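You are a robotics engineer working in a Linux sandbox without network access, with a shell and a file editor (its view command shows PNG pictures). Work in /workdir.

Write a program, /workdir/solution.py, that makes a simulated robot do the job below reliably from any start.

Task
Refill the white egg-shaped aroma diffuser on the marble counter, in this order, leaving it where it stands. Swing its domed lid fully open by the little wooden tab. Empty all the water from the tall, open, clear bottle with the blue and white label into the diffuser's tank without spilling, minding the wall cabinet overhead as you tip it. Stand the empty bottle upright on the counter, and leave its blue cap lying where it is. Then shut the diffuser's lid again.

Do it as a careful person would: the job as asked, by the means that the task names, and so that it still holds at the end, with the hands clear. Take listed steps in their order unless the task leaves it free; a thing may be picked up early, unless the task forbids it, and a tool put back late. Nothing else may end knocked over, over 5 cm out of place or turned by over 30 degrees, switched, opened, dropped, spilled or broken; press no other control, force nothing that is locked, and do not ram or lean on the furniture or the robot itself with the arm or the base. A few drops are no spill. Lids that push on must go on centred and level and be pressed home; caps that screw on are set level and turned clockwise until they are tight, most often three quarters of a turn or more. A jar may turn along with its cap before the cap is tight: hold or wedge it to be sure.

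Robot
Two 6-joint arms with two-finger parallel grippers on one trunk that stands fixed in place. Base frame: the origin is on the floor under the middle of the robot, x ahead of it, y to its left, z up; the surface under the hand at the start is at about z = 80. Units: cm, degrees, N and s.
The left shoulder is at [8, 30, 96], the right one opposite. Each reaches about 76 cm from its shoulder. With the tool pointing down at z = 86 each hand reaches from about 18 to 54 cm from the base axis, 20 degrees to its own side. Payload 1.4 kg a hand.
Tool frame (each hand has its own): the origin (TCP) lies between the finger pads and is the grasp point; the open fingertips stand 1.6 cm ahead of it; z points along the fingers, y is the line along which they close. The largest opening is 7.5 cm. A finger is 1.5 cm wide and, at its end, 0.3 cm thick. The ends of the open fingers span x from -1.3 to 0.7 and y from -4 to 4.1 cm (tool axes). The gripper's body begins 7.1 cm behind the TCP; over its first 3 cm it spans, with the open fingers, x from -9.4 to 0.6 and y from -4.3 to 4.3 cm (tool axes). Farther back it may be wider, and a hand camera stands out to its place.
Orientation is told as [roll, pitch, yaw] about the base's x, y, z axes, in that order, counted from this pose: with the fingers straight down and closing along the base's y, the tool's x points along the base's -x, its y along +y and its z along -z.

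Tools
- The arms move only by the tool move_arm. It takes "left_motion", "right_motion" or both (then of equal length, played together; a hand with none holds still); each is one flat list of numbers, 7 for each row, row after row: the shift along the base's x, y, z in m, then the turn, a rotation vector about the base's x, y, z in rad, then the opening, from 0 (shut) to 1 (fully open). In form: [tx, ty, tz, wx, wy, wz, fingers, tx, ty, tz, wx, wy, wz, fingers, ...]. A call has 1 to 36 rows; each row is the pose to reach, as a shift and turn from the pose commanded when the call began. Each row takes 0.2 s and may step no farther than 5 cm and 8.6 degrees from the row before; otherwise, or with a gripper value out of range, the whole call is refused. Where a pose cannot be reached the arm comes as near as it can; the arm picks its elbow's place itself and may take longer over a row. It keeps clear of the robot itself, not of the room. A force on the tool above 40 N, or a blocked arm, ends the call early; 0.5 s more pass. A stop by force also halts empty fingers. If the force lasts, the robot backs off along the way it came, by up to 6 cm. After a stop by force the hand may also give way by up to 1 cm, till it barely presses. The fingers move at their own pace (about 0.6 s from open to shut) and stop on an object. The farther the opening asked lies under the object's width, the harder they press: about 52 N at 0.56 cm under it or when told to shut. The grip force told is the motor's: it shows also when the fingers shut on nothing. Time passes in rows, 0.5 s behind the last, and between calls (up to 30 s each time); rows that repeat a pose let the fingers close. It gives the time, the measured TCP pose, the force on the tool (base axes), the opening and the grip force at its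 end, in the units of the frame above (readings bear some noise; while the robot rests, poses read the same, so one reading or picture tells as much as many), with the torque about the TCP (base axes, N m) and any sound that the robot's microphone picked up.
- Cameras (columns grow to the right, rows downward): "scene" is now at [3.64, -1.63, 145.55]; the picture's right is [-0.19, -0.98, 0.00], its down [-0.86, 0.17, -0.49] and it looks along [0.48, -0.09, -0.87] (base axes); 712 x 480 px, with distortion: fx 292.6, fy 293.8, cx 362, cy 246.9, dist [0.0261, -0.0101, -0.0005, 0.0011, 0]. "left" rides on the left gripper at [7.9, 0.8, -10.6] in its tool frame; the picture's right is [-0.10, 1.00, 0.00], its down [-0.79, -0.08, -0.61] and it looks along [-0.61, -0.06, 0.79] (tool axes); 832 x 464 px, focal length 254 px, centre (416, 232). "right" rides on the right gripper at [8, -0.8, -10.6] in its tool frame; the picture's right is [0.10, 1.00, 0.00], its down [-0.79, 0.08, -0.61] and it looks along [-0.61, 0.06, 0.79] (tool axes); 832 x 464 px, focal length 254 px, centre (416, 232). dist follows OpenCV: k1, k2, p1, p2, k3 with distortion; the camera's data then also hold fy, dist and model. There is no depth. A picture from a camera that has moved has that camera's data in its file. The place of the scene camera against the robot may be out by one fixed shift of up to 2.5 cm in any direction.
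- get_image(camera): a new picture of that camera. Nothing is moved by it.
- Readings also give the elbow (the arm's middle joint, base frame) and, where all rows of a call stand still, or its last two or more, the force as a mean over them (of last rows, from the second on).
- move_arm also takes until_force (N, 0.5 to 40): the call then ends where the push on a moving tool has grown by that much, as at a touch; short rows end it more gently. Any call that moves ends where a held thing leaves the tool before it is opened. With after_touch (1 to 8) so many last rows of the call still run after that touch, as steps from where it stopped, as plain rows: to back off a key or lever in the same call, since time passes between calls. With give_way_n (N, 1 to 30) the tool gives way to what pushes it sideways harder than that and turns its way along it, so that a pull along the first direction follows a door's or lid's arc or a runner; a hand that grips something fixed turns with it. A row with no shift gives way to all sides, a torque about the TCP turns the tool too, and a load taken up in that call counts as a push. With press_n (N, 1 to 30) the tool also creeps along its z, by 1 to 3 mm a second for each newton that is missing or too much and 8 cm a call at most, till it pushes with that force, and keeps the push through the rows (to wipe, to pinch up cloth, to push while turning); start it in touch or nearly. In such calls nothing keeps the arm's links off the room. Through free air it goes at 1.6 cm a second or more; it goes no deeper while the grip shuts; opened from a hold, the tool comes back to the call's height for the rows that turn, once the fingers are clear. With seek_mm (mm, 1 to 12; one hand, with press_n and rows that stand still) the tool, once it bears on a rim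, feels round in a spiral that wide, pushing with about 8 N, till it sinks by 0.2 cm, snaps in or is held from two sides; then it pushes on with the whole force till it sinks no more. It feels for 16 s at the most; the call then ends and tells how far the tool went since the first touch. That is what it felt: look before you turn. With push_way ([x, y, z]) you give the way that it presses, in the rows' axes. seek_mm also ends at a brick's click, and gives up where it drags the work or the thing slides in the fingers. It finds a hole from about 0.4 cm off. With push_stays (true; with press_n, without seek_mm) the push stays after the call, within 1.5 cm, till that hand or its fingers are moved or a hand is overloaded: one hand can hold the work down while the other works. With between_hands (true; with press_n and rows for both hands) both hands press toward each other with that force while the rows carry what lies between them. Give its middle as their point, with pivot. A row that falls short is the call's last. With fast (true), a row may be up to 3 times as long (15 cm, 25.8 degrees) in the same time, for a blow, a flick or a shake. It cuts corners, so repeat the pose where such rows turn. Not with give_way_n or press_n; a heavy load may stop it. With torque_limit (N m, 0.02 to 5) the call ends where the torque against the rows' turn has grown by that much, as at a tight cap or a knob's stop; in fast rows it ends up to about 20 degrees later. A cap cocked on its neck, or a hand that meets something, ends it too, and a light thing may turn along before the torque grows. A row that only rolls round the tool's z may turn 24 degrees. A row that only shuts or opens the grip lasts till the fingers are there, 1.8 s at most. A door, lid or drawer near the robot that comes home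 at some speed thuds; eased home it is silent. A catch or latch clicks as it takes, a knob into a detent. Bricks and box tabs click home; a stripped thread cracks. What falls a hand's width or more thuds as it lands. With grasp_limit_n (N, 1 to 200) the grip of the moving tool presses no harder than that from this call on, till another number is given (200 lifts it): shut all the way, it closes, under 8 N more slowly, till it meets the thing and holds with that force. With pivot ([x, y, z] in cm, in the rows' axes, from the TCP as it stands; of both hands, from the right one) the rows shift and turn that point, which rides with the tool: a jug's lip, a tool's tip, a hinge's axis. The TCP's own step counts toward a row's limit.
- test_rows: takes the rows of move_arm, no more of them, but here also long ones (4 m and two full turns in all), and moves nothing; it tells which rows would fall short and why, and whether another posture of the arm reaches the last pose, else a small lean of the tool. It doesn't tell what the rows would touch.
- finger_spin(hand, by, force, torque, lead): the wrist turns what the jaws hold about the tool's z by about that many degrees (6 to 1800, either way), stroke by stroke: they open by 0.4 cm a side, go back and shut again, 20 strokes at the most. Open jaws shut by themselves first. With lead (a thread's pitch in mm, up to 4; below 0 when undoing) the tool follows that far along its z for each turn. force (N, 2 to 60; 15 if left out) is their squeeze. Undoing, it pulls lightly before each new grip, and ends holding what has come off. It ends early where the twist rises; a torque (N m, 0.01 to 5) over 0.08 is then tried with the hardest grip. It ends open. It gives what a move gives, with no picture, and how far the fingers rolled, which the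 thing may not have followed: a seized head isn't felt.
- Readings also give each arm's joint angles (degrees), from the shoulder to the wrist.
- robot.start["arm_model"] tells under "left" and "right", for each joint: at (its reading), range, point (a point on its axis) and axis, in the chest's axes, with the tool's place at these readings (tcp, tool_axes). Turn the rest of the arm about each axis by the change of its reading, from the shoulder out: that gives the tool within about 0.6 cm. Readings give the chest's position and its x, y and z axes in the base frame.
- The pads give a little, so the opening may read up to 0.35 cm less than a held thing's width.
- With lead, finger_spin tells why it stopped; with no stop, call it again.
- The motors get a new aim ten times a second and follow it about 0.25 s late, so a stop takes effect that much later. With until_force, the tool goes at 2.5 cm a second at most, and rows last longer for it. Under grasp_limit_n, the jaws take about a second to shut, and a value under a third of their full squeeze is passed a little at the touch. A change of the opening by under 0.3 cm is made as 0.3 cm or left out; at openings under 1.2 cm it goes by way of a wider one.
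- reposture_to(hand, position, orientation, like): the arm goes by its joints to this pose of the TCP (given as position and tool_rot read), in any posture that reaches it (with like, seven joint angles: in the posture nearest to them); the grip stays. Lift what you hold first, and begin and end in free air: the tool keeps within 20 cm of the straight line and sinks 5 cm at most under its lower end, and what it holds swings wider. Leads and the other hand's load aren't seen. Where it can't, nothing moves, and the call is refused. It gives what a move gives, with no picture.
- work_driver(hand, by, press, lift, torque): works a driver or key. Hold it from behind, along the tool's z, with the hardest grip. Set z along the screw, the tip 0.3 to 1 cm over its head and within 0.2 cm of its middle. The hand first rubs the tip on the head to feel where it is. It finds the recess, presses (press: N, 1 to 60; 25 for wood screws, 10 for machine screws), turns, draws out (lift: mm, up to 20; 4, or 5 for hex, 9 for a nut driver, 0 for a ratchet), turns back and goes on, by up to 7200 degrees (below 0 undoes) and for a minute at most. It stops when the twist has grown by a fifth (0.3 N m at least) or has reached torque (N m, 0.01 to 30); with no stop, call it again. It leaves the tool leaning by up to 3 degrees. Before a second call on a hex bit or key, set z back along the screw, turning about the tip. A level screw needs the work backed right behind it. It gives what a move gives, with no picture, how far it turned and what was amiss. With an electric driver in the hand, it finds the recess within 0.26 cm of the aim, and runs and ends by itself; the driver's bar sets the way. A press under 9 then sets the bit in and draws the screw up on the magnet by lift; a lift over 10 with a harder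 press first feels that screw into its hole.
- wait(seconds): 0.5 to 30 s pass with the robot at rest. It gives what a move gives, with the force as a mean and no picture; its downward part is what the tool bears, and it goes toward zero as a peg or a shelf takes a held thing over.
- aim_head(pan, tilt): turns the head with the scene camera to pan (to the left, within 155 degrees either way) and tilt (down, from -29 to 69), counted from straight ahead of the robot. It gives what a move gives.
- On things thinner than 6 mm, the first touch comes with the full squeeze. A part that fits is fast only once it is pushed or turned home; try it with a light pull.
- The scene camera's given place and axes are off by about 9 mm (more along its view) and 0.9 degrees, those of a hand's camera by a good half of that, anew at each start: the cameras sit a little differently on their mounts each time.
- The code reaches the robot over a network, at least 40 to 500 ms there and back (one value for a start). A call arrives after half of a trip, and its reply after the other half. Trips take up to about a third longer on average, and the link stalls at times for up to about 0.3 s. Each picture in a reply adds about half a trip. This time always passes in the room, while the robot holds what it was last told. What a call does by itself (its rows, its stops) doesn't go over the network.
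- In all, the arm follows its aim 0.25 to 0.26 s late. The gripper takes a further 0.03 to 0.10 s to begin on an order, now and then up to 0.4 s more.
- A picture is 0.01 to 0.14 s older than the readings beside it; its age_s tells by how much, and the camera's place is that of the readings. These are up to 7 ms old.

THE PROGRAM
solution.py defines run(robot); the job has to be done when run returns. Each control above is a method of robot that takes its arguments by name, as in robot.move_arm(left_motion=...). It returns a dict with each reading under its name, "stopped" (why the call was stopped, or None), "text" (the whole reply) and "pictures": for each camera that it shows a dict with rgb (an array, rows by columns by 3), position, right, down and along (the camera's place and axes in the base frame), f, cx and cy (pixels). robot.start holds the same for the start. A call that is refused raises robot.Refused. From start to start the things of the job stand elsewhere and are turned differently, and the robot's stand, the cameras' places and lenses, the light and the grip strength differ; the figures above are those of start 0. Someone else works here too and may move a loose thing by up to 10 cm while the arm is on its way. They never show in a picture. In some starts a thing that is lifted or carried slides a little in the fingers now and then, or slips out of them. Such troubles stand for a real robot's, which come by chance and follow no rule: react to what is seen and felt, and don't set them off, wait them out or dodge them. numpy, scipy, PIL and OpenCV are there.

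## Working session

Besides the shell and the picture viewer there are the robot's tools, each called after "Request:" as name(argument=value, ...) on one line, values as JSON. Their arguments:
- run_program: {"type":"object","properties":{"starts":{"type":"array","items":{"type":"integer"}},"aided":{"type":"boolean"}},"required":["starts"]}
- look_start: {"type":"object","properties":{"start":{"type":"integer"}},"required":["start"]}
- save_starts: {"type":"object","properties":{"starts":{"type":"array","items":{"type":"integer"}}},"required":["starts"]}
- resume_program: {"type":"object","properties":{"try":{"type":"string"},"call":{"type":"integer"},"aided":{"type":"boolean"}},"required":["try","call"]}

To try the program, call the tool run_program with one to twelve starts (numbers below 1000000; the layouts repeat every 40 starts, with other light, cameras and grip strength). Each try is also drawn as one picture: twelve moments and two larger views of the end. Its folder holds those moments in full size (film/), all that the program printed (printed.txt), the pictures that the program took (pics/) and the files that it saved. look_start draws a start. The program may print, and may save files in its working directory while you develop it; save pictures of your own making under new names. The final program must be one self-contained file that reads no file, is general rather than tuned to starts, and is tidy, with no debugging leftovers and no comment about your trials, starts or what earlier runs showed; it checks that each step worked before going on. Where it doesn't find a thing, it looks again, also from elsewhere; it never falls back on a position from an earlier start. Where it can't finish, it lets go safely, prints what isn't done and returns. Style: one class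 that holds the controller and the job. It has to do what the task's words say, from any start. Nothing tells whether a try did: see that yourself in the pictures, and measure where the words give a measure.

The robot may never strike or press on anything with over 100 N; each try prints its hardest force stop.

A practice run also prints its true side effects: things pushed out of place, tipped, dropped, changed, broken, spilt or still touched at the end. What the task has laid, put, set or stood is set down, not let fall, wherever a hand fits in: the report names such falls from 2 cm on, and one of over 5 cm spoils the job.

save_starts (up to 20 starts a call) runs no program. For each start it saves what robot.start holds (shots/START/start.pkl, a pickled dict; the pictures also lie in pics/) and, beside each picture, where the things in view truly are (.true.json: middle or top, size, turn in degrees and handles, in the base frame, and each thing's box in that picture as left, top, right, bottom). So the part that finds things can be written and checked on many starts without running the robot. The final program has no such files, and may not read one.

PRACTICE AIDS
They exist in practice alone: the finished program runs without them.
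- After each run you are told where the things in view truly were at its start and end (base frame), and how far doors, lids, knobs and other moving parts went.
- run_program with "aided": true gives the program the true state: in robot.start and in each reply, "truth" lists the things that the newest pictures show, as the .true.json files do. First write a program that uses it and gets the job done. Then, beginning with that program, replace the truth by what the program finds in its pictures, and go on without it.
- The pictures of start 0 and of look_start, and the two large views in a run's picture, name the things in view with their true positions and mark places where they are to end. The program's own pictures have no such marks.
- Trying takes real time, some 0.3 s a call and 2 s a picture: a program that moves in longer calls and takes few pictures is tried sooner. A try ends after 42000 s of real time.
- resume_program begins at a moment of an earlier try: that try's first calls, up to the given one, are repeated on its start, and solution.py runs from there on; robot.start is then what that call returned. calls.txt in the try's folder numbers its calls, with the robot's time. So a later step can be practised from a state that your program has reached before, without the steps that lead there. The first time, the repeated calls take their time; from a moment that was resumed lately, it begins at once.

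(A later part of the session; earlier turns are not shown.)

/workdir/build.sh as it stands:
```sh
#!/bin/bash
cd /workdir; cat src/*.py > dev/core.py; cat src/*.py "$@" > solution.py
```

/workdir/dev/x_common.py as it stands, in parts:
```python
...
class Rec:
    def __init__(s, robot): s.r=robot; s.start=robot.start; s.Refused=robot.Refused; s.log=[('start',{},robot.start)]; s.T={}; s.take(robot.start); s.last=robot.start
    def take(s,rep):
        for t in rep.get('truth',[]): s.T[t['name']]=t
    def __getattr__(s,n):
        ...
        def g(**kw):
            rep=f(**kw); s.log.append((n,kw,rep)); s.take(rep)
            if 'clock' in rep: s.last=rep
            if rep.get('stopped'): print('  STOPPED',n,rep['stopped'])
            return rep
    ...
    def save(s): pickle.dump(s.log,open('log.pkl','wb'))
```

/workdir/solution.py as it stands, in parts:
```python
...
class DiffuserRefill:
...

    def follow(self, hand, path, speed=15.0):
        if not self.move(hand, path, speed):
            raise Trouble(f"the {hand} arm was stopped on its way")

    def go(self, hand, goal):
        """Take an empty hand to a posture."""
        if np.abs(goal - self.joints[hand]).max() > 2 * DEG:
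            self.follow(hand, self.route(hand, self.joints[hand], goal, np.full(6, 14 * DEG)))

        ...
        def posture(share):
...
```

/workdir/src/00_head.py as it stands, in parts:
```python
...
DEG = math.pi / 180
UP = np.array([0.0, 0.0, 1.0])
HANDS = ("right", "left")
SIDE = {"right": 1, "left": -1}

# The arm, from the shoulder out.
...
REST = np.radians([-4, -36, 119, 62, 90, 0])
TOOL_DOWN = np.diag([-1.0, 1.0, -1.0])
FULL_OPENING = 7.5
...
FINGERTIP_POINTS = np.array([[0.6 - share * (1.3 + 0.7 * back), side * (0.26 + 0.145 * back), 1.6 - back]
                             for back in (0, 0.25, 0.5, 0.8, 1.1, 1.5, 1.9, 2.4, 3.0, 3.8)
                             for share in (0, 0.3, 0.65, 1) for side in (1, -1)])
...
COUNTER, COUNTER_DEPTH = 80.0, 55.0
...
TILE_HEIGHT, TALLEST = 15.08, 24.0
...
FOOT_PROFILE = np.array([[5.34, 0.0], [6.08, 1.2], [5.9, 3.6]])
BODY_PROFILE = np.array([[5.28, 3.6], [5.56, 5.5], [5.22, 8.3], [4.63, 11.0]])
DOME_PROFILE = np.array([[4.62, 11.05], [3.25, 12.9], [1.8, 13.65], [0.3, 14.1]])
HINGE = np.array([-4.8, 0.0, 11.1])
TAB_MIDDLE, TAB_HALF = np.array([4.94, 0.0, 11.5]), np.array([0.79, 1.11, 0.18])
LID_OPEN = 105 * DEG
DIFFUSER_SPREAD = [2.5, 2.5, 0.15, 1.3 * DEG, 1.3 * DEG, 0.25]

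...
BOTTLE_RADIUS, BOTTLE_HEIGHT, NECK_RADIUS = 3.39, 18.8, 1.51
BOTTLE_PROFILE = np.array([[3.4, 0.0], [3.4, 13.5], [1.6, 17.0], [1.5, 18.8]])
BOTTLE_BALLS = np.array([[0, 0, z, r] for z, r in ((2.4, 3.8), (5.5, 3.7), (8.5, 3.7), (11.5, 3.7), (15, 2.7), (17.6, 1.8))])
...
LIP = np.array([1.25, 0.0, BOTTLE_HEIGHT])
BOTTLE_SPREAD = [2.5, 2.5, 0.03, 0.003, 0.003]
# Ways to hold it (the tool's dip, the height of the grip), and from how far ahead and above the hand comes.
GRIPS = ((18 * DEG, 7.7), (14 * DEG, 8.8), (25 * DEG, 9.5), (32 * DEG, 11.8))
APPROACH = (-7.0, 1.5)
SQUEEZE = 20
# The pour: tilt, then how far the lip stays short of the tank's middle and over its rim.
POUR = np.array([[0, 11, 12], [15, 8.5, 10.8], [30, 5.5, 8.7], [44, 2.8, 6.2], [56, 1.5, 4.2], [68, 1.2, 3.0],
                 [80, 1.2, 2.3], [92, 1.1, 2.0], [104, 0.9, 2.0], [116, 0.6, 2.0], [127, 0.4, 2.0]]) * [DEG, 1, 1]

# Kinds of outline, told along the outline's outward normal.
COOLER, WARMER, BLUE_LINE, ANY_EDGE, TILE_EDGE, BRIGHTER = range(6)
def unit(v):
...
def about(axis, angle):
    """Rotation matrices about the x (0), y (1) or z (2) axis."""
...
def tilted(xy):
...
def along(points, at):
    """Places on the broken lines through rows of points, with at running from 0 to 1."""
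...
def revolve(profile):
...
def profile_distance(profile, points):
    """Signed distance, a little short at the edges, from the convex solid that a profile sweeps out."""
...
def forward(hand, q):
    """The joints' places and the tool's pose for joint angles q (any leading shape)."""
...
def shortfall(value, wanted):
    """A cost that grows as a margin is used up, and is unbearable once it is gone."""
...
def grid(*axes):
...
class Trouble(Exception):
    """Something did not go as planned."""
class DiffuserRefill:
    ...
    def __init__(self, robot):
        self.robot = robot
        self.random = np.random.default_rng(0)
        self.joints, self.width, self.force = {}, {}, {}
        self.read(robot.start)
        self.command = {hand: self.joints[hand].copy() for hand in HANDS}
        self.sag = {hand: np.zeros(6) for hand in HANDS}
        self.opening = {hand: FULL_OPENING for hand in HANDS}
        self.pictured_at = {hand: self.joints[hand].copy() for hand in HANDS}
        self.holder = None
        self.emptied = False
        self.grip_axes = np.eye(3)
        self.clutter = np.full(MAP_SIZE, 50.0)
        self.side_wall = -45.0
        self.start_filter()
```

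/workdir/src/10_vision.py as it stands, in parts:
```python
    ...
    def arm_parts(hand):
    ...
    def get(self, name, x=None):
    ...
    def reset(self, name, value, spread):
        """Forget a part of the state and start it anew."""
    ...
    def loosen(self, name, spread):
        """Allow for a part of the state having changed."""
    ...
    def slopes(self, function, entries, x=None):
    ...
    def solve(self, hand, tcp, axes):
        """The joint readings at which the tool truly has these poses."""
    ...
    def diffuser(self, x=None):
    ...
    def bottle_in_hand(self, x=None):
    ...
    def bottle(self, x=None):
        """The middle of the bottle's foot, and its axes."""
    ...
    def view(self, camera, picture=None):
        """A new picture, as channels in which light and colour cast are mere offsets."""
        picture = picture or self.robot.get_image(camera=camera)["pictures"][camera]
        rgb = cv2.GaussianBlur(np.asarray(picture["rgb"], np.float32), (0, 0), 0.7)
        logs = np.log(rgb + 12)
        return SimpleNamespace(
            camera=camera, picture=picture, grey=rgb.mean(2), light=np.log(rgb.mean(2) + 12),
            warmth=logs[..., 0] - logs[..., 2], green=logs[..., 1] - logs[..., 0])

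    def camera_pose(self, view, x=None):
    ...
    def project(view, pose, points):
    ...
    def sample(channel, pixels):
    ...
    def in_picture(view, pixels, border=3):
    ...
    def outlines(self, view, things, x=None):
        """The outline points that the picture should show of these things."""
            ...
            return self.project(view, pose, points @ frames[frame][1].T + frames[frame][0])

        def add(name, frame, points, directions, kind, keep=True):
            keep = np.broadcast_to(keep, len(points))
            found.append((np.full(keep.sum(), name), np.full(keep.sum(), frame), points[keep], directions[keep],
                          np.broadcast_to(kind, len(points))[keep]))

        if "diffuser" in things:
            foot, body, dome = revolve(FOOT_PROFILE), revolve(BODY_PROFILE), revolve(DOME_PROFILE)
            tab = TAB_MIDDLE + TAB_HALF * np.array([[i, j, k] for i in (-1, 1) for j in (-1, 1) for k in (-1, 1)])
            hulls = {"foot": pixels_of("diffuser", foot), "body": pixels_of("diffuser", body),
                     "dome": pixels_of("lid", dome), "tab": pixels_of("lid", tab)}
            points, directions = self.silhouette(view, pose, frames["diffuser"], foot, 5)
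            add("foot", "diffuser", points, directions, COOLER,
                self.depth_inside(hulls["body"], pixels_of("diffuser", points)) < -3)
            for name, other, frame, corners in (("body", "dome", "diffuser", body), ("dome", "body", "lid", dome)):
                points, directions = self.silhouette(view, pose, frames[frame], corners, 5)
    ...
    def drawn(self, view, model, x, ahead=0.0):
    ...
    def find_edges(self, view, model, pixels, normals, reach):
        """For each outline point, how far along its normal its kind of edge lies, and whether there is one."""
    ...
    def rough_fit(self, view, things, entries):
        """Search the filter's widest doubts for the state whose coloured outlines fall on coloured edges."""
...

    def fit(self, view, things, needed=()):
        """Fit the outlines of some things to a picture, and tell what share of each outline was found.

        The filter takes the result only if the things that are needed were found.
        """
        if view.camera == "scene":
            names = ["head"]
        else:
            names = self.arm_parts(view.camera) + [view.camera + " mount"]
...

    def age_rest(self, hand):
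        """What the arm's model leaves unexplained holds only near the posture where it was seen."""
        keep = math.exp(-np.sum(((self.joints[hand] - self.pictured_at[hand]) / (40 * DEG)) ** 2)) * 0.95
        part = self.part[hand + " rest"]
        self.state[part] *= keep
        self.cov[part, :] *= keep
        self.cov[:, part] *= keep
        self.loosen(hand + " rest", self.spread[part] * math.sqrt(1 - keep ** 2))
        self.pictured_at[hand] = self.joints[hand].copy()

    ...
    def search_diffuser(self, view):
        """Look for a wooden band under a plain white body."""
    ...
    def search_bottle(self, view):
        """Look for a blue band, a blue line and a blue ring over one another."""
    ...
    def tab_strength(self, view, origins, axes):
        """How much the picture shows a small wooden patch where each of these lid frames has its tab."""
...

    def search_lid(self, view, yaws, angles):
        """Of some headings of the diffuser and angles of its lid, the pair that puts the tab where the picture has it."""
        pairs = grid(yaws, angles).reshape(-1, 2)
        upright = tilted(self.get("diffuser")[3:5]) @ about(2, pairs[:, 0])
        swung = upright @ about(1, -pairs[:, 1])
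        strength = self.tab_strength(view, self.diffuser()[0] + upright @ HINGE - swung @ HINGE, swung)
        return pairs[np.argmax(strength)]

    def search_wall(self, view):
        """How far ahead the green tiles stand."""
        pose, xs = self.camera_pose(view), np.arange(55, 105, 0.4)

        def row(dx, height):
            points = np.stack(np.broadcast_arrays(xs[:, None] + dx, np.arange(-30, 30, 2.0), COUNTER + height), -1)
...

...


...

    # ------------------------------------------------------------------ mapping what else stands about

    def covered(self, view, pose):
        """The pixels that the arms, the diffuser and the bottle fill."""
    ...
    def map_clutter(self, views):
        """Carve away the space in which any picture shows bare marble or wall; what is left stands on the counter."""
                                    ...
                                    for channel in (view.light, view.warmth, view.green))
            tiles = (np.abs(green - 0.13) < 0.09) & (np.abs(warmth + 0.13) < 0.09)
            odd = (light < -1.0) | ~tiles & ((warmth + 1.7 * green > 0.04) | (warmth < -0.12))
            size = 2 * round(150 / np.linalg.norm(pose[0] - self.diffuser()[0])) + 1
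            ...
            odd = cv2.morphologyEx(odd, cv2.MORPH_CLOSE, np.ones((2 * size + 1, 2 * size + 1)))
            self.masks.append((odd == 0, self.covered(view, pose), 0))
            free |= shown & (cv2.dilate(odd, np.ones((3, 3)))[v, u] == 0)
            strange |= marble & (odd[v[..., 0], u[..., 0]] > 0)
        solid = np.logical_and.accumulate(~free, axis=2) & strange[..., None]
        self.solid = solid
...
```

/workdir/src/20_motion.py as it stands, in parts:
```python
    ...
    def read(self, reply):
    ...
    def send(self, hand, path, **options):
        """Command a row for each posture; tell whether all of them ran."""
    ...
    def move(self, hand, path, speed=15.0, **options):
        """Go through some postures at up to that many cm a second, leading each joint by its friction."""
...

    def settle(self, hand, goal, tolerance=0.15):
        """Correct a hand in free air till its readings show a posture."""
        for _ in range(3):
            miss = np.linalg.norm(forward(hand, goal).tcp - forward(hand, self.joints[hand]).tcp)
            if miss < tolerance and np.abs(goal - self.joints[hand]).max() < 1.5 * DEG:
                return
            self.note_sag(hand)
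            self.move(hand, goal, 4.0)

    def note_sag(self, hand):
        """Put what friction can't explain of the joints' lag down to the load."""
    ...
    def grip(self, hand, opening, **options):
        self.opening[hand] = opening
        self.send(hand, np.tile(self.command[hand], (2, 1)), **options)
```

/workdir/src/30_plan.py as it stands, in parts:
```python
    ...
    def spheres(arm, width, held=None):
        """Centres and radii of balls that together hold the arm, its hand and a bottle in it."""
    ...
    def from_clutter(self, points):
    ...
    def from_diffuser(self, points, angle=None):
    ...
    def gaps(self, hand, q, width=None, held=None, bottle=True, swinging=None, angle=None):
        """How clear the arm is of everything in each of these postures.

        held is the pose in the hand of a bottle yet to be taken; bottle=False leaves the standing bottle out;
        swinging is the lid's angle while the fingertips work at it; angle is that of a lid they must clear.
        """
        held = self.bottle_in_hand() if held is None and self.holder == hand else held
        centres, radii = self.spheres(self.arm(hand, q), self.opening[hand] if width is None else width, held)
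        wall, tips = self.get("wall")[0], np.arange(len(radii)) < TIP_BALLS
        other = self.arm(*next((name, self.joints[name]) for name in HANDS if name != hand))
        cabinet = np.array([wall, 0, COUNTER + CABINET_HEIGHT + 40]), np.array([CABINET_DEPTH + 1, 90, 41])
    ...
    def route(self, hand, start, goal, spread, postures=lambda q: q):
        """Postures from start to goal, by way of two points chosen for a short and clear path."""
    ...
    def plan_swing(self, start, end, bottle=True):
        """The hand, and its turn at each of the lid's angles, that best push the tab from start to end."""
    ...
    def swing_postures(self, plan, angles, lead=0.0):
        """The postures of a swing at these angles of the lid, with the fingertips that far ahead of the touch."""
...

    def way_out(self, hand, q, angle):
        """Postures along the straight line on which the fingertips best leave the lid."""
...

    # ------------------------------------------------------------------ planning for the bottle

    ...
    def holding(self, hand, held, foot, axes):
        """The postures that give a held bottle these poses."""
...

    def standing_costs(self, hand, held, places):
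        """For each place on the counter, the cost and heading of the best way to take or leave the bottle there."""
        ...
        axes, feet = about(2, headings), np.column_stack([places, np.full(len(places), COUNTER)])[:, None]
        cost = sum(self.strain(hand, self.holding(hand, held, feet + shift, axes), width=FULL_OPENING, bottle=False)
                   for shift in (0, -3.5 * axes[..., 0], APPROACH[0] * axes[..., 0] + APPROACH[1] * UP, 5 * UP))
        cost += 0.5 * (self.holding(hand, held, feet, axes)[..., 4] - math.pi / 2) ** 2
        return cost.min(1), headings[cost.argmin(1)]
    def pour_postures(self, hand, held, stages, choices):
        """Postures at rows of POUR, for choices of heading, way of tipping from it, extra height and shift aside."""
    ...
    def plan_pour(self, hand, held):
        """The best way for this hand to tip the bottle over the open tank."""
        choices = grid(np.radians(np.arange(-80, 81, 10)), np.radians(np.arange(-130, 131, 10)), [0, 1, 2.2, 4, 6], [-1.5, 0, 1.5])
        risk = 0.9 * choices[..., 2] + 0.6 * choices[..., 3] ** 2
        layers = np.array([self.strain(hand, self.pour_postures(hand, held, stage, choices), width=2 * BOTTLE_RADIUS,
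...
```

View /workdir/v/a.png

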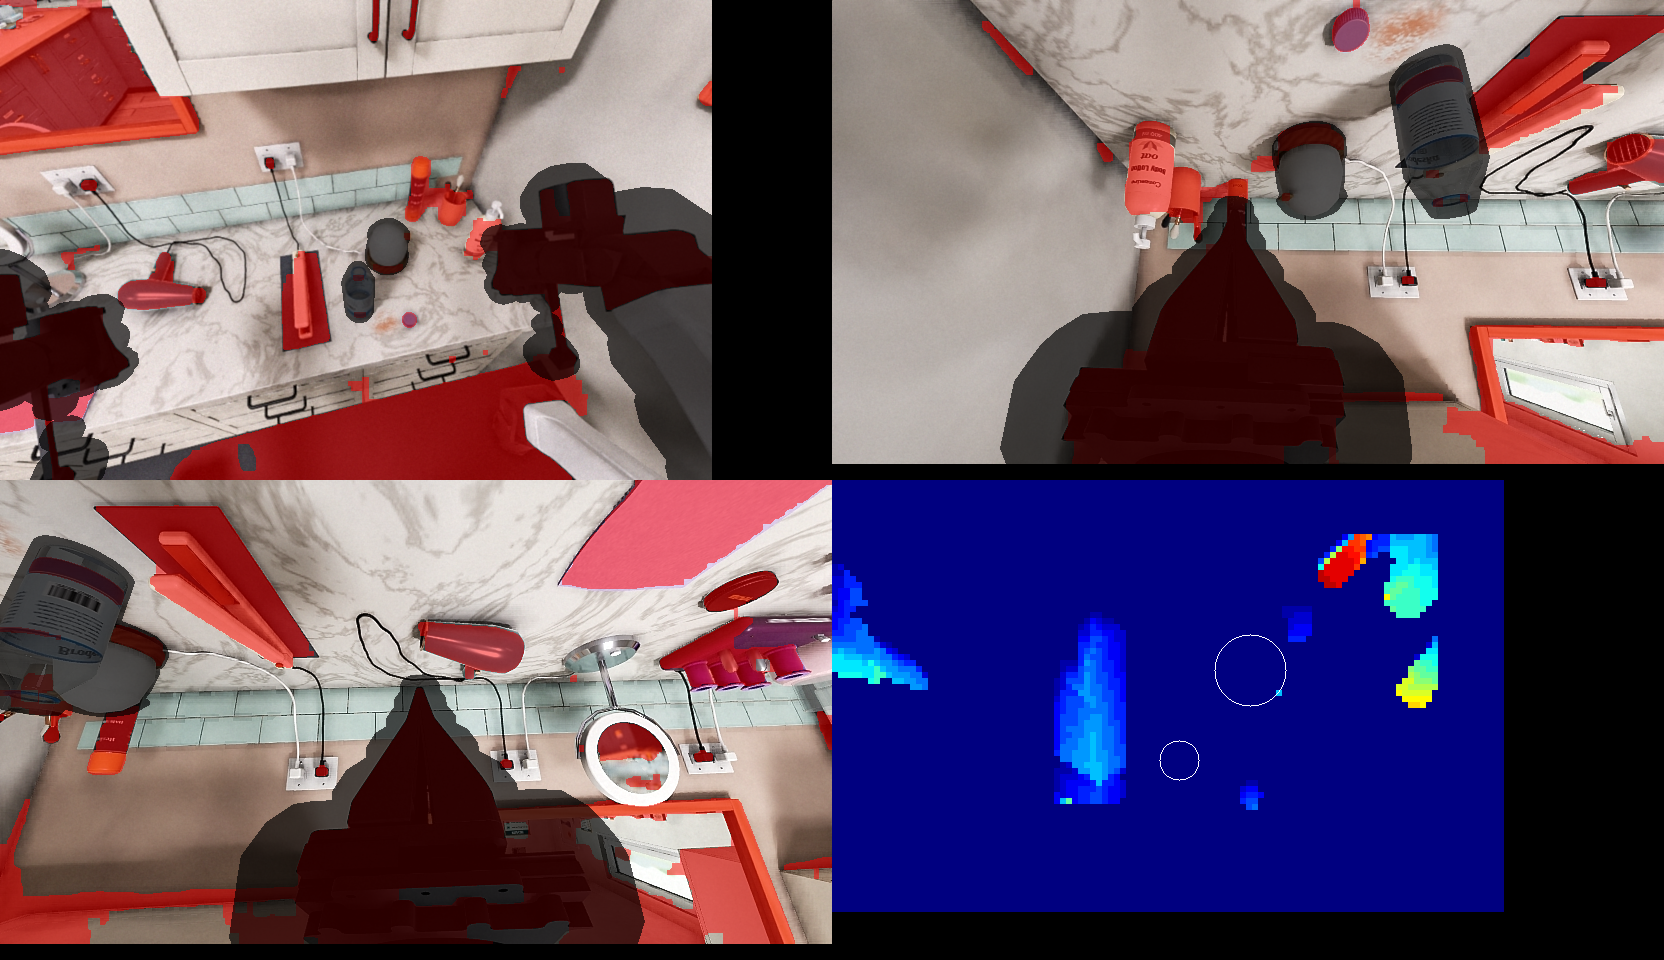

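```bash
cd /workdir && python3 - <<'E'
p='src/10_vision.py'; s=open(p).read()
# foot outline without the shaded undercut
s=s.replace("foot, body, dome = revolve(FOOT_PROFILE), revolve(BODY_PROFILE), revolve(DOME_PROFILE)","foot, body, dome = revolve(FOOT_PROFILE[1:]), revolve(BODY_PROFILE), revolve(DOME_PROFILE)")
a=s.index("    def fit(self, view, things, needed=()):"); b=s.index("    def age_rest(self")
s=s[:a]+'''    def fit(self, view, things):
        """Fit the outlines of some things to a picture. Returns the new state, and how much of each outline was found."""
        if view.camera == "scene":
            names = ["head"]
        else:
            names = self.arm_parts(view.camera) + [view.camera + " mount"]
            things = tuple(things) + ("fingers",)
        if self.holder not in (None, view.camera):
            names += self.arm_parts(self.holder)
        entries = self.entries(names + [name for name in ("diffuser", "bottle", "wall") if name in things] + ["lid"])
        x, information = self.rough_fit(view, things, entries), np.linalg.inv(self.cov)
        unsure = view.camera != "scene" and np.diag(self.cov)[self.part[view.camera + " mount"]][1] > 0.04
        for reach in (6, 6, 5, 4, 3, 2.5, 2.5):
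            model = self.outlines(view, things, x)
            pixels, normals = self.normals(view, model, x)
            shift, found = self.find_edges(view, model, pixels, normals, reach)
            scale = np.full(len(shift), reach / 3.5)
            if unsure and reach > 4:
                fingers = model.kind == BRIGHTER
                far_shift, far_found = self.find_edges(view, model, pixels, normals, 20)
                shift[fingers], found[fingers], scale[fingers] = far_shift[fingers], far_found[fingers], 6
            slope = self.slopes(lambda y: (self.drawn(view, model, y) * normals).sum(1), entries, x)
            trust = found / np.where(model.kind == ANY_EDGE, 2.2, 1.2) ** 2
            step = np.zeros(len(x))
            for _ in range(4):
                weight = trust / (1 + ((shift - slope @ step) / scale) ** 2)
                total = information + slope.T @ (slope * weight[:, None])
                step = np.linalg.solve(total, slope.T @ (weight * shift) - information @ (x - self.state))
            x = x + step
        good = found & (np.abs(shift - slope @ step) < 1.3)
        due = self.in_picture(view, pixels) & ((model.kind != ANY_EDGE) | good)
        groups = {"diffuser": np.isin(model.frame, ("diffuser", "lid")), "bottle": model.frame == "bottle", "tab": model.name == "tab"}
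        return SimpleNamespace(state=x, cov=np.linalg.inv(total), model=model, good=good,
                               found={name: int((good & mine).sum()) for name, mine in groups.items()},
                               due={name: int((due & mine).sum()) for name, mine in groups.items()})

    @staticmethod
    def shows(fit, name):
        return fit.found[name] >= max(20, 0.55 * fit.due[name])

    def track(self, view, name):
        """Whether a picture shows a thing about where it is expected; if so, the filter learns from the picture."""
        things, kept = ("diffuser", "bottle", "wall"), self.cov.copy()
        fit = self.fit(view, things)
        if fit.found[name] < 0.85 * fit.due[name]:
            self.loosen(name, NUDGE[name] if name == "diffuser" or not self.holder else SLIP)
            nudged = self.fit(view, things)
            if nudged.found[name] > 1.12 * fit.found[name] + 5:
                fit = nudged
        self.note("track", view, name, fit)
        self.state, self.cov = (fit.state, fit.cov) if self.shows(fit, name) else (self.state, kept)
        return self.shows(fit, name)

'''+s[b:]
s=s.replace('''        picture = picture or self.robot.get_image(camera=camera)["pictures"][camera]
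''','''        picture = picture or self.robot.get_image(camera=camera)["pictures"][camera]
        for hand in {camera, self.holder} & set(HANDS):
            self.age_rest(hand)
''')
a=s.index("    def search_lid(self"); b=s.index("    def search_wall(self")
s=s[:a]+'''    def search_lid(self, views, yaws, angles):
        """Of some headings of the diffuser and angles of its lid, the pair that puts the tab where the pictures have it."""
        pairs = grid(yaws, angles).reshape(-1, 2)
        upright = tilted(self.get("diffuser")[3:5]) @ about(2, pairs[:, 0])
        swung = upright @ about(1, -pairs[:, 1])
        origins = self.diffuser()[0] + upright @ HINGE - swung @ HINGE
        strength = sum(np.clip(self.tab_strength(view, origins, swung), 0, 0.6) for view in views)
        self.note("lid search", pairs, strength)
        return pairs[np.argmax(strength)]

'''+s[b:]
a=s.index("    def search_wall(self"); b=s.index("    # ------------------------------------------------------------------ mapping")
s=s[:a]+'''    def search_walls(self, view):
        """Find how far ahead the green tiles stand, and the side wall near which they end."""
        pose, xs, ys = self.camera_pose(view), np.arange(55, 105, 0.4), np.arange(-75, -30, 0.5)

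        def green(x, y, heights):
            return self.sample(view.green, self.project(view, pose, grid(x, y, COUNTER + np.array(heights))))

        across = np.arange(-30, 30, 2.0)
        below, above, lowest = np.moveaxis(green(xs, across, [TILE_HEIGHT - 1, TILE_HEIGHT + 1, 1.5]), -1, 0)
        best = np.argmax(np.median(below - above, 1) + np.median(lowest - green(xs - 1.5, across, [0])[..., 0], 1))
        self.reset("wall", xs[best], [1.5])
        tiled = green([xs[best]], ys, [11, 12, 13])[0].mean(1) > np.median(0.8 * below[best] + 0.2 * above[best])
        self.side_wall = ys[np.argmax(np.r_[tiled[:-2] & tiled[1:-1] & tiled[2:], True])] - 3

    def search(self, view, name):
        """Search a picture for the diffuser or the bottle, and believe the find only if the outlines fit."""
        kept = self.state.copy(), self.cov.copy()
        if name == "bottle":
            self.reset("bottle", [*self.search_bottle(view), 0, 0, 0], BOTTLE_SPREAD)
        else:
            self.reset("diffuser", [*self.search_diffuser(view), 0, 0, 0, 0], DIFFUSER_SPREAD)
            self.get("diffuser")[5] = self.search_lid([view], np.radians(np.arange(-180, 180, 2)), self.get("lid"))[0]
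        fit = self.fit(view, (name,))
        self.note("search", view, name, fit)
        self.state, self.cov = (fit.state, fit.cov) if self.shows(fit, name) else kept
        return self.shows(fit, name)

'''+s[b:]
s=s.replace('''            tiles = (np.abs(green - 0.13) < 0.09) & (np.abs(warmth + 0.13) < 0.09)
''','''            tiles = (np.abs(green - 0.13) < 0.09) & (np.abs(warmth + 0.13) < 0.09) & (light > -0.6)
''')
s=s.replace("            self.masks.append((odd == 0, self.covered(view, pose), 0))\n","            self.note(\"mask\", view, odd)\n")
a=s.index("        solid = np.logical_and.accumulate")
s=s[:a]+'''        for origin, radius in ((self.diffuser()[0], 9), (self.bottle()[0], 5)):
            strange &= np.hypot(x - origin[0], y - origin[1]) > radius
        heights = np.logical_and.accumulate(~free, axis=2).sum(2) * strange
        # Tall things may end in thin or white tops that the pictures don't set off.
        heights = np.where(heights > 11, np.minimum(heights + 7, TALLEST), heights)
        self.note("map", heights)
        self.clutter = distance_transform_edt(cells[..., 2] >= COUNTER + heights[..., None]) - 0.5
'''
open(p,'w').write(s)

p='src/00_head.py'; s=open(p).read()
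s=s.replace("BOTTLE_SPREAD = [2.5, 2.5, 0.03, 0.003, 0.003]\n","""BOTTLE_SPREAD = [2.5, 2.5, 0.03, 0.003, 0.003]
# How far a thing may have been nudged on the counter, and the bottle may have slid in the fingers.
NUDGE = {"diffuser": np.array([0.9, 0.9, 0, 0.005, 0.005, 0.12]), "bottle": np.array([0.9, 0.9, 0, 0, 0])}
SLIP = np.array([1.2, 0.05, 0.8, 5 * DEG, 8 * DEG])
""")
s=s.replace("LID_OPEN = 105 * DEG\n","LID_OPEN, OPEN_ENOUGH, SHUT_ENOUGH = 105 * DEG, 97 * DEG, 3.5 * DEG\n")
s=s.replace('SIDE = {"right": 1, "left": -1}\n','CAMERAS = ("scene",) + HANDS\nSIDE = {"right": 1, "left": -1}\n')
s=s.replace("TOOL_DOWN =","""# Where the head looks, and how the arms are turned from their rest, to see the counter anew.
LOOKS = ((-12, 50, [0, 0, 0, 0, 0, 0]), (-25, 56, [14, 0, -6, 4, 0, 0]), (0, 46, [4, -6, 0, -6, -15, 0]))
TOOL_DOWN =""")
s=s.replace("        self.emptied = False\n","        self.home = None\n        self.emptied = False\n        self.setbacks = 0\n")
open(p,'w').write(s)

p='src/30_plan.py'; s=open(p).read()
s=s.replace('''        held is the pose in the hand of a bottle yet to be taken; bottle=False leaves the standing bottle out;''','''        held is the pose in the hand of a bottle yet to be taken; bottle=False leaves the bottle out;''')
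s=s.replace("held = self.bottle_in_hand() if held is None and self.holder == hand else held","held = self.bottle_in_hand() if held is None and bottle and self.holder == hand else held")
a=s.index("    def way_out(self"); b=s.index("    # ------------------------------------------------------------------ planning for the bottle")
s=s[:a]+'''    def way_out(self, hand, q, length=5.0):
        """The straight shift on which the fingers best get clear of the diffuser and the standing bottle."""
        arm, lengths = self.arm(hand, q), np.linspace(0, length, 9)[1:]
        shifts = unit(self.random.normal(size=(500, 1, 3))) * lengths[:, None]
        fingers = FINGERTIP_POINTS + np.sign(FINGERTIP_POINTS) * [0, self.opening[hand] / 2, 0]
        points = arm.tcp + fingers @ arm.axes.T + shifts[..., None, :]
        foot, axes = self.bottle()
        free = np.minimum(self.from_diffuser(points), profile_distance(BOTTLE_PROFILE, (points - foot) @ axes)).min(-1)
        strain = self.strain(hand, self.solve(hand, arm.tcp + shifts, arm.axes), swinging=self.get("lid")[0], bottle=False)
        return shifts[np.argmax((free / (lengths + 0.6)).min(1) - 0.06 * strain.mean(1)), -1]

    def shifted(self, hand, q, shift, shares):
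        """Postures at some shares of a straight shift of the tool."""
        arm = self.arm(hand, q)
        return self.solve(hand, arm.tcp + np.multiply.outer(shares, shift), arm.axes)

'''+s[b:]
s=s.replace("risk = 0.9 * choices[..., 2] + 0.6 * choices[..., 3] ** 2","risk = 0.9 * choices[..., 2] + 0.6 * choices[..., 3] ** 2 + 0.8 * np.cos(choices[..., 1]) ** 2")
s=s.replace('''    def standing_costs(self, hand, held, places):''','''    def beside(self, hand, held, foot, axes, share):
        """The postures that lie that share of the APPROACH short of holding an upright bottle."""
        share = np.asarray(share)[..., None]
        return self.holding(hand, held, foot + share * APPROACH[0] * axes[..., 0] + share ** 2 * APPROACH[1] * UP, axes)

    def standing_costs(self, hand, held, places):''')
s=s.replace('''        cost = sum(self.strain(hand, self.holding(hand, held, feet + shift, axes), width=FULL_OPENING, bottle=False)
                   for shift in (0, -3.5 * axes[..., 0], APPROACH[0] * axes[..., 0] + APPROACH[1] * UP, 5 * UP))
''','''        cost = sum(self.strain(hand, self.beside(hand, held, feet + lift * UP, axes, share), width=FULL_OPENING, bottle=False)
                   for share, lift in ((0, 0), (0.5, 0), (1, 0), (0, LIFT)))
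''')
open(p,'w').write(s)
p='src/00_head.py'; s=open(p).read()
s=s.replace("SQUEEZE = 20\n","LIFT, SQUEEZE = 4.0, 20\n")
open(p,'w').write(s)
p='src/20_motion.py'; s=open(p).read()
s=s.replace('''        for _ in range(3):
            miss = np.linalg.norm(forward(hand, goal).tcp - forward(hand, self.joints[hand]).tcp)
            if miss < tolerance and''','''        for _ in range(3):
            if self.miss(hand, goal) < tolerance and''')
s=s.replace('''    def settle(self''','''    def follow(self, hand, path, speed=15.0):
        if not self.move(hand, path, speed):
            raise Trouble(f"the {hand} arm was stopped on its way")

    def miss(self, hand, goal):
        return np.linalg.norm(forward(hand, goal).tcp - forward(hand, self.joints[hand]).tcp)

    def settle(self''')
s=s.replace("            self.move(hand, goal, 4.0)\n","            self.follow(hand, goal, 4.0)\n")
s=s.replace('''        self.opening[hand] = opening
        self.send(hand, np.tile(self.command[hand], (2, 1)), **options)
''','''        if opening != self.opening[hand]:
            self.opening[hand] = opening
            self.send(hand, np.tile(self.command[hand], (4, 1)), **options)
''')
open(p,'w').write(s)
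E
cat > src/40_job.py <<'E'

    # ------------------------------------------------------------------ getting about and looking

    def go(self, hand, goal):
        """Take an empty hand to a posture."""
        if np.abs(goal - self.joints[hand]).max() > 2 * DEG:
            self.follow(hand, self.route(hand, self.joints[hand], goal, np.full(6, 14 * DEG)))

    def withdraw(self, hand, rest=REST):
        """Get an empty hand out from among the things and back to its rest."""
        q = self.joints[hand]
        if self.gaps(hand, q) < 1:
            self.follow(hand, self.shifted(hand, q, self.way_out(hand, q, 6.0), [0.5, 1]), 4.0)
        self.go(hand, rest)
        self.grip(hand, 0)

    def draw_back(self):
        """Learn enough of the room to leave the start, and lift the hands off the counter."""
        self.read(self.robot.aim_head(pan=LOOKS[0][0], tilt=LOOKS[0][1]))
        view = self.view("scene")
        self.search_walls(view)
        for name in THINGS:
            self.search(view, name)
        for hand in HANDS:
            self.follow(hand, self.shifted(hand, self.joints[hand], 9 * UP, [0.25, 0.5, 0.75, 1]))
            self.grip(hand, 0)

    def locate(self, name, views):
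        """Find a thing in any of some pictures, where it was or elsewhere."""
        return any([self.track(view, name) for view in views]) or any(self.search(view, name) for view in views)

    def survey(self):
        """With the hands at rest, find the diffuser, its lid's angle, the bottle, the walls and all else that stands about."""
        pan, tilt, turned = LOOKS[self.setbacks % len(LOOKS)]
        for hand in HANDS:
            self.withdraw(hand, REST + np.radians(turned))
        self.read(self.robot.aim_head(pan=pan, tilt=tilt))
        views = [self.view(camera) for camera in CAMERAS]
        for name in THINGS:
            if not (self.track(views[0], name) or self.locate(name, views[1:]) or self.search(views[0], name)):
                raise Trouble(f"the {name} is not to be seen")
        if self.lid_touched:
            self.reset("lid", self.search_lid(views, self.get("diffuser")[5:], np.radians(np.arange(-2, 110)))[1], [3 * DEG])
        self.search_walls(views[0])
        for view in views:
            self.track(view, "diffuser")
        self.map_clutter(views)
        self.note("survey", "right")

    def confirm(self, name, *cameras):
        """Make sure, by the first camera that shows it, that a thing is still where it was."""
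        place, views = getattr(self, name)()[0], []
        for camera in cameras:
            views.append(self.view(camera))
            if self.track(views[-1], name):
                if np.linalg.norm(getattr(self, name)()[0] - place) < 2:
                    return
                break
        else:
            any(self.search(view, name) for view in views + [self.view("scene")])
        raise Trouble(f"the {name} is not where it was")

    def close_in(self, hand, name, posture, tolerance):
        """Go to a posture that hangs on where a thing is, looking at the thing till the hand is there."""
        for _ in range(3):
            self.follow(hand, posture(), 4.0)
            self.settle(hand, posture())
            self.confirm(name, hand, "scene")
            self.note("close in", hand, 0, posture())
            if self.miss(hand, posture()) < tolerance:
                return

    # ------------------------------------------------------------------ the lid

    def swing_lid(self, end):
        """Push the lid by its tab, with shut fingertips, till it is fully open or shut."""
        plan = self.plan_swing(self.get("lid")[0], end)
        hand = plan.hand
        self.note("plan", plan)
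        if plan.cost > FEASIBLE:
            raise Trouble("the tab is out of reach")

        def at_tab():
            return self.swing_postures(plan, self.get("lid"), -0.5)[0]

        shift = self.way_out(hand, at_tab())
        self.go(hand, self.shifted(hand, at_tab(), shift, 1))
        self.confirm("diffuser", hand, "scene")
        for share, tolerance in ((0.45, 0.4), (0, 0.22)):
            self.close_in(hand, "diffuser", lambda: self.shifted(hand, at_tab(), shift, share), tolerance)
        self.lid_touched = True
        angles = np.linspace(self.get("lid")[0], end + plan.way * 3 * DEG, 25)
        for k, stretch in enumerate(np.split(self.swing_postures(plan, angles[1:]), 6)):
            self.follow(hand, stretch, 4.0)
            self.note_sag(hand)
            self.reset("lid", np.clip(angles[4 * k + 4], 0, LID_OPEN), [3 * DEG])
            self.note("swing", hand, angles[4 * k + 4] / DEG, stretch[-1])
        self.loosen("diffuser", 0.25 * NUDGE["diffuser"])
        self.follow(hand, at_tab(), 4.0)
        self.follow(hand, self.shifted(hand, at_tab(), self.way_out(hand, at_tab()), [0.5, 1]), 4.0)

    def open_lid(self):
        self.swing_lid(LID_OPEN)

    def shut_lid(self):
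        self.swing_lid(0.0)

    # ------------------------------------------------------------------ the bottle

    def take_bottle(self):
        """Take the bottle with the hand and grip that also suit the pour, and lift it."""
        best = SimpleNamespace(cost=FEASIBLE, hand=None)
        for hand in HANDS:
            for held in map(self.held_by, GRIPS):
                (cost,), (heading,) = self.standing_costs(hand, held, self.bottle()[0][None, :2])
                if cost + 1 < best.cost:
                    cost += self.plan_pour(hand, held).cost
                    if cost < best.cost:
                        best = SimpleNamespace(cost=cost, hand=hand, held=held, heading=heading)
        self.note("plan", best)
        if best.hand is None:
            raise Trouble("no hand can both take and pour the bottle")
        hand, axes = best.hand, about(2, best.heading)
        self.grip(hand, FULL_OPENING)
        self.go(hand, self.beside(hand, best.held, self.bottle()[0], axes, 1))
        self.confirm("bottle", hand, "scene")
        for share, tolerance in ((0.55, 0.4), (0, 0.35)):
            self.close_in(hand, "bottle", lambda: self.beside(hand, best.held, self.bottle()[0], axes, share), tolerance)
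        self.grip(hand, 0, grasp_limit_n=SQUEEZE)
        self.read(self.robot.wait(seconds=0.5))
        tcp, tool = self.tool(hand)
        self.home = self.bottle()[0]
        self.holder, self.grip_axes = hand, tool.T @ axes
        self.reset("bottle", [*((self.home - tcp) @ tool), 0, 0], [0.3, 0.3, 0.3, 2 * DEG, 2 * DEG])
        self.check_hold()
        self.lift_to(self.home + LIFT * UP, best.heading)
        self.check_hold()
        self.note("lifted", hand)

    def check_hold(self):
        """Make sure that the bottle is in the fingers, and see how it sits there."""
        hand = self.holder
        if abs(self.width[hand] - 2 * BOTTLE_RADIUS) > 1.5:
            self.let_go()
            raise Trouble("the bottle is not in the fingers")
        self.loosen("bottle", 0.2 * SLIP)
        if not self.track(self.view(hand), "bottle"):
            self.loosen("bottle", SLIP)
            raise Trouble("the bottle sits differently in the fingers")

    def let_go(self):
        hand, place = self.holder, self.bottle()[0]
        self.holder = None
        self.reset("bottle", [*place[:2], 0, 0, 0], np.multiply(BOTTLE_SPREAD, [0.2, 0.2, 1, 1, 1]))
        self.grip(hand, FULL_OPENING)
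        self.sag[hand] = np.zeros(6)

    def lift_to(self, foot, heading, settle=True):
        """Raise or lower the bottle, upright, on a straight line."""
        hand = self.holder
        path = self.holding(hand, self.bottle_in_hand(), np.linspace(self.bottle()[0], foot, 4)[1:], about(2, heading))
        self.follow(hand, path, 3.0)
        if settle:
            self.settle(hand, path[-1], 0.25)

    def carry(self, foot, heading):
        """Take the bottle, upright, to a place."""
        hand, held, (start, axes) = self.holder, self.bottle_in_hand(), self.bottle()
        path = self.route(hand, np.r_[start, math.atan2(axes[1, 0], axes[0, 0])], np.r_[foot, heading], [5, 5, 4, 0.25],
                          lambda p: self.holding(hand, held, p[..., :3], about(2, p[..., 3])))
        self.follow(hand, path, 8.0)
        self.check_hold()

    def pour(self):
        """Tip the bottle over the tank, stage by stage, till it has drained, and right it again."""
        hand = self.holder
        self.check_hold()
        plan = self.plan_pour(hand, self.bottle_in_hand())
        self.note("plan", plan)
        if plan.cost > FEASIBLE:
            self.stand_bottle()
            raise Trouble("the bottle can't be poured as it is held")

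        def postures(at):
            return self.pour_postures(hand, self.bottle_in_hand(), along(POUR, at), along(plan.choices, at))

        arm = self.arm(hand, postures([0])[0])
        self.carry(arm.tcp + arm.axes @ self.bottle_in_hand()[0], plan.choices[0, 0])
        self.confirm("diffuser", hand, "scene", OTHER[hand])
        reached, stops = 0.0, np.linspace(0, 1, len(POUR))
        try:
            for stop, stage in zip(stops[1:], POUR[1:]):
                path = postures(np.linspace(reached, stop, 5)[1:])
                self.follow(hand, path, 6.0 if stage[0] < 60 * DEG else 3.0)
                reached = stop
                self.settle(hand, path[-1], 0.45)
                self.check_hold()
                self.note("pour", hand, stage[0] / DEG, path[-1])
            self.read(self.robot.wait(seconds=3))
            self.emptied = True
        finally:
            if self.holder:
                self.follow(hand, postures(np.linspace(reached, 0, 41)), 9.0)

    def stand_bottle(self):
        """Set the bottle down upright, where it stood or else on the nearest free spot, and draw the fingers off it."""
        hand = self.holder
        self.check_hold()
        foot, heading = self.choose_spot(hand)
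        self.carry(foot + LIFT * UP, heading)
        self.lift_to(foot + 1.2 * UP, heading)
        self.check_hold()
        self.lift_to(foot - 0.25 * UP, heading, settle=False)
        self.note("down", hand)
        held = self.bottle_in_hand()
        self.let_go()
        self.follow(hand, self.beside(hand, held, self.bottle()[0], about(2, heading), [0.25, 0.5, 0.75, 1]), 4.0)
        self.confirm("bottle", hand, "scene")
        self.note("stood", hand)

    def choose_spot(self, hand):
        places = self.home[:2] + grid(*[np.arange(-18, 19, 3.0)] * 2).reshape(-1, 2)
        balls = np.column_stack([places, np.full(len(places), COUNTER)])[:, None] + BOTTLE_BALLS[:, :3]
        plan = self.plan_swing(LID_OPEN, 0.0, bottle=False)
        centres, radii = self.spheres(self.arm(plan.hand, self.swing_postures(plan, plan.angles)), 0)
        sweep = (np.linalg.norm(balls[:, :, None, None] - centres, axis=-1) - radii).min((2, 3))
        room = (np.minimum(self.from_clutter(balls) + 2, self.from_diffuser(balls)) - BOTTLE_BALLS[:, 3]).min(1)
        room = np.minimum(room, places[:, 0] - self.get("wall")[0] + COUNTER_DEPTH - BOTTLE_RADIUS + 2)
        costs, headings = self.standing_costs(hand, self.bottle_in_hand(), places)
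        away = np.linalg.norm(places - self.home[:2], axis=1)
        costs += shortfall(room - 1, 3.0) + 2 * np.maximum(4 - (sweep - BOTTLE_BALLS[:, 3]).min(1), 0) ** 2 + 0.3 * away + 3 * (away > 0)
        best = np.argmin(costs)
        return np.r_[places[best], COUNTER], headings[best]

    # ------------------------------------------------------------------ the job

    def next_step(self):
        angle = self.get("lid")[0]
        if self.holder:
            return self.stand_bottle if self.emptied else self.pour
        if not self.emptied:
            return self.take_bottle if angle > OPEN_ENOUGH else self.open_lid
        return self.shut_lid if angle > SHUT_ENOUGH else None

    def refill(self):
        """Take step after step, each chosen by what is seen, till the job is done or has failed too often."""
        self.draw_back()
        for _ in range(20):
            try:
                if not self.holder:
                    self.survey()
                step = self.next_step()
                if step is None:
                    return
                step()
            except (Trouble, self.robot.Refused) as trouble:
                print(f"Setback: {trouble}.")
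                self.setbacks += 1
                if self.setbacks > 3:
                    break
        print("not done")
E
python3 - <<'E'
p='/workdir/src/00_head.py'; s=open(p).read()
s=s.replace('SIDE = {"right": 1, "left": -1}\n','OTHER = {"right": "left", "left": "right"}\nSIDE = {"right": 1, "left": -1}\nTHINGS = ("bottle", "diffuser")\n')
s=s.replace("        self.emptied = False\n","        self.lid_touched = self.emptied = False\n")
s=s.replace("# Kinds of outline","# Plans that cost more than this touch something or overrun a joint.\nFEASIBLE = 50\n\n# Kinds of outline")
open(p,'w').write(s)
p='/workdir/src/30_plan.py'; s=open(p).read()
s=s.replace("other = self.arm(*next((name, self.joints[name]) for name in HANDS if name != hand))","other = self.arm(OTHER[hand], self.joints[OTHER[hand]])")
open(p,'w').write(s)
E
cat > dev/x3.py <<'E'
class Dev(DiffuserRefill):
    log=[]; hook=None
    def say(j,*a): j.log.append('[%d] '%getattr(j.robot,'i',0)+' '.join(map(str,a)))
    def note(j,tag,*a):
        rb=j.robot; T=rb.T
        if j.hook: j.hook(tag,*a)
        if tag in('mask','map'): return
        if tag=='lid search':
            p,s=a; return j.say(tag,(p[s.argmax()]/DEG).round(),'%.2f'%s.max())
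        if tag in('track','search'):
            v,name,f=a; return j.say(tag,v.camera,name,'%d/%d'%(f.found[name],f.due[name]),'tab %d/%d'%(f.found['tab'],f.due['tab']),'' if j.shows(f,name) else 'NO')
        if tag=='plan':
            p=a[0]; return j.say(tag,getattr(p,'hand',''),'%.1f'%p.cost,(p.turns[[0,-1]]/DEG).round().tolist() if hasattr(p,'turns') else (p.choices[[0,7,10]]/[DEG,DEG,1,1]).round().tolist() if hasattr(p,'choices') else (p.held[0].round(1),round(p.heading/DEG)) if p.hand else '')
        h,val,goal=(list(a)+[0,None])[:3] if len(a)==1 else a
        f,A=j.bottle(); lag='' if goal is None else 'miss %s'%(forward(h,j.joints[h]).tcp-forward(h,goal).tcp).round(1)
        D=T.get('aroma diffuser',{}); B=T.get('distilled water bottle',{})
        j.say(tag,h[0],'%.0f'%val,'lid',T.get('aroma diffuser lid',{}).get('now'),'/%.0f'%(j.get('lid')[0]/DEG),'D',D.get('centre'),D.get('tilt'),'/',j.diffuser()[0][:2].round(1),
              'B',B.get('centre'),B.get('tilt'),'/',(f+9.4*A[:,2]).round(1),'%.0f'%(math.acos(min(A[2,2],1))/DEG),'w',j.width[h],lag,'wall %.1f %.1f'%(j.get('wall')[0],j.side_wall) if tag=='survey' else '')
def run(robot):
    rb=Rec(robot); j=Dev(rb); j.log=[]
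    try: j.refill()
    finally: rb.save(); open('notes.txt','w').write('\n'.join(j.log)+'\n'); open('prog.txt','w').write(open('solution.py').read())
E
python3 - <<'E'
p='/workdir/dev/x_common.py'; s=open(p).read()
s=s.replace("s.last=robot.start\n","s.last=robot.start; s.i=0\n",1).replace("s.take(rep)\n","s.take(rep); s.i+=1\n")
s=s.replace("            if rep.get('stopped'): print('  STOPPED',n,rep['stopped'])","            if rep.get('stopped'): print('  STOPPED',s.i,n,rep['stopped'])\n            if 'leant' in rep['text'] or 'out of reach' in rep['text']: print('  TEXT',s.i,rep['text'][:200])")
open(p,'w').write(s)
E
cat dev/x_common.py; ./build.sh dev/x_common.py dev/x3.py && python3 -c "import solution"
```

```text
import pickle
np.set_printoptions(precision=2, suppress=True, linewidth=170)
class Rec:
    def __init__(s, robot): s.r=robot; s.start=robot.start; s.Refused=robot.Refused; s.log=[('start',{},robot.start)]; s.T={}; s.take(robot.start); s.last=robot.start; s.i=0
    def take(s,rep):
        for t in rep.get('truth',[]): s.T[t['name']]=t
    def __getattr__(s,n):
        f=getattr(s.r,n)
        def g(**kw):
            rep=f(**kw); s.log.append((n,kw,rep)); s.take(rep); s.i+=1
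            if 'clock' in rep: s.last=rep
            if rep.get('stopped'): print('  STOPPED',s.i,n,rep['stopped'])
            if 'leant' in rep['text'] or 'out of reach' in rep['text']: print('  TEXT',s.i,rep['text'][:200])
            return rep
        return g
    def save(s): pickle.dump(s.log,open('log.pkl','wb'))
```

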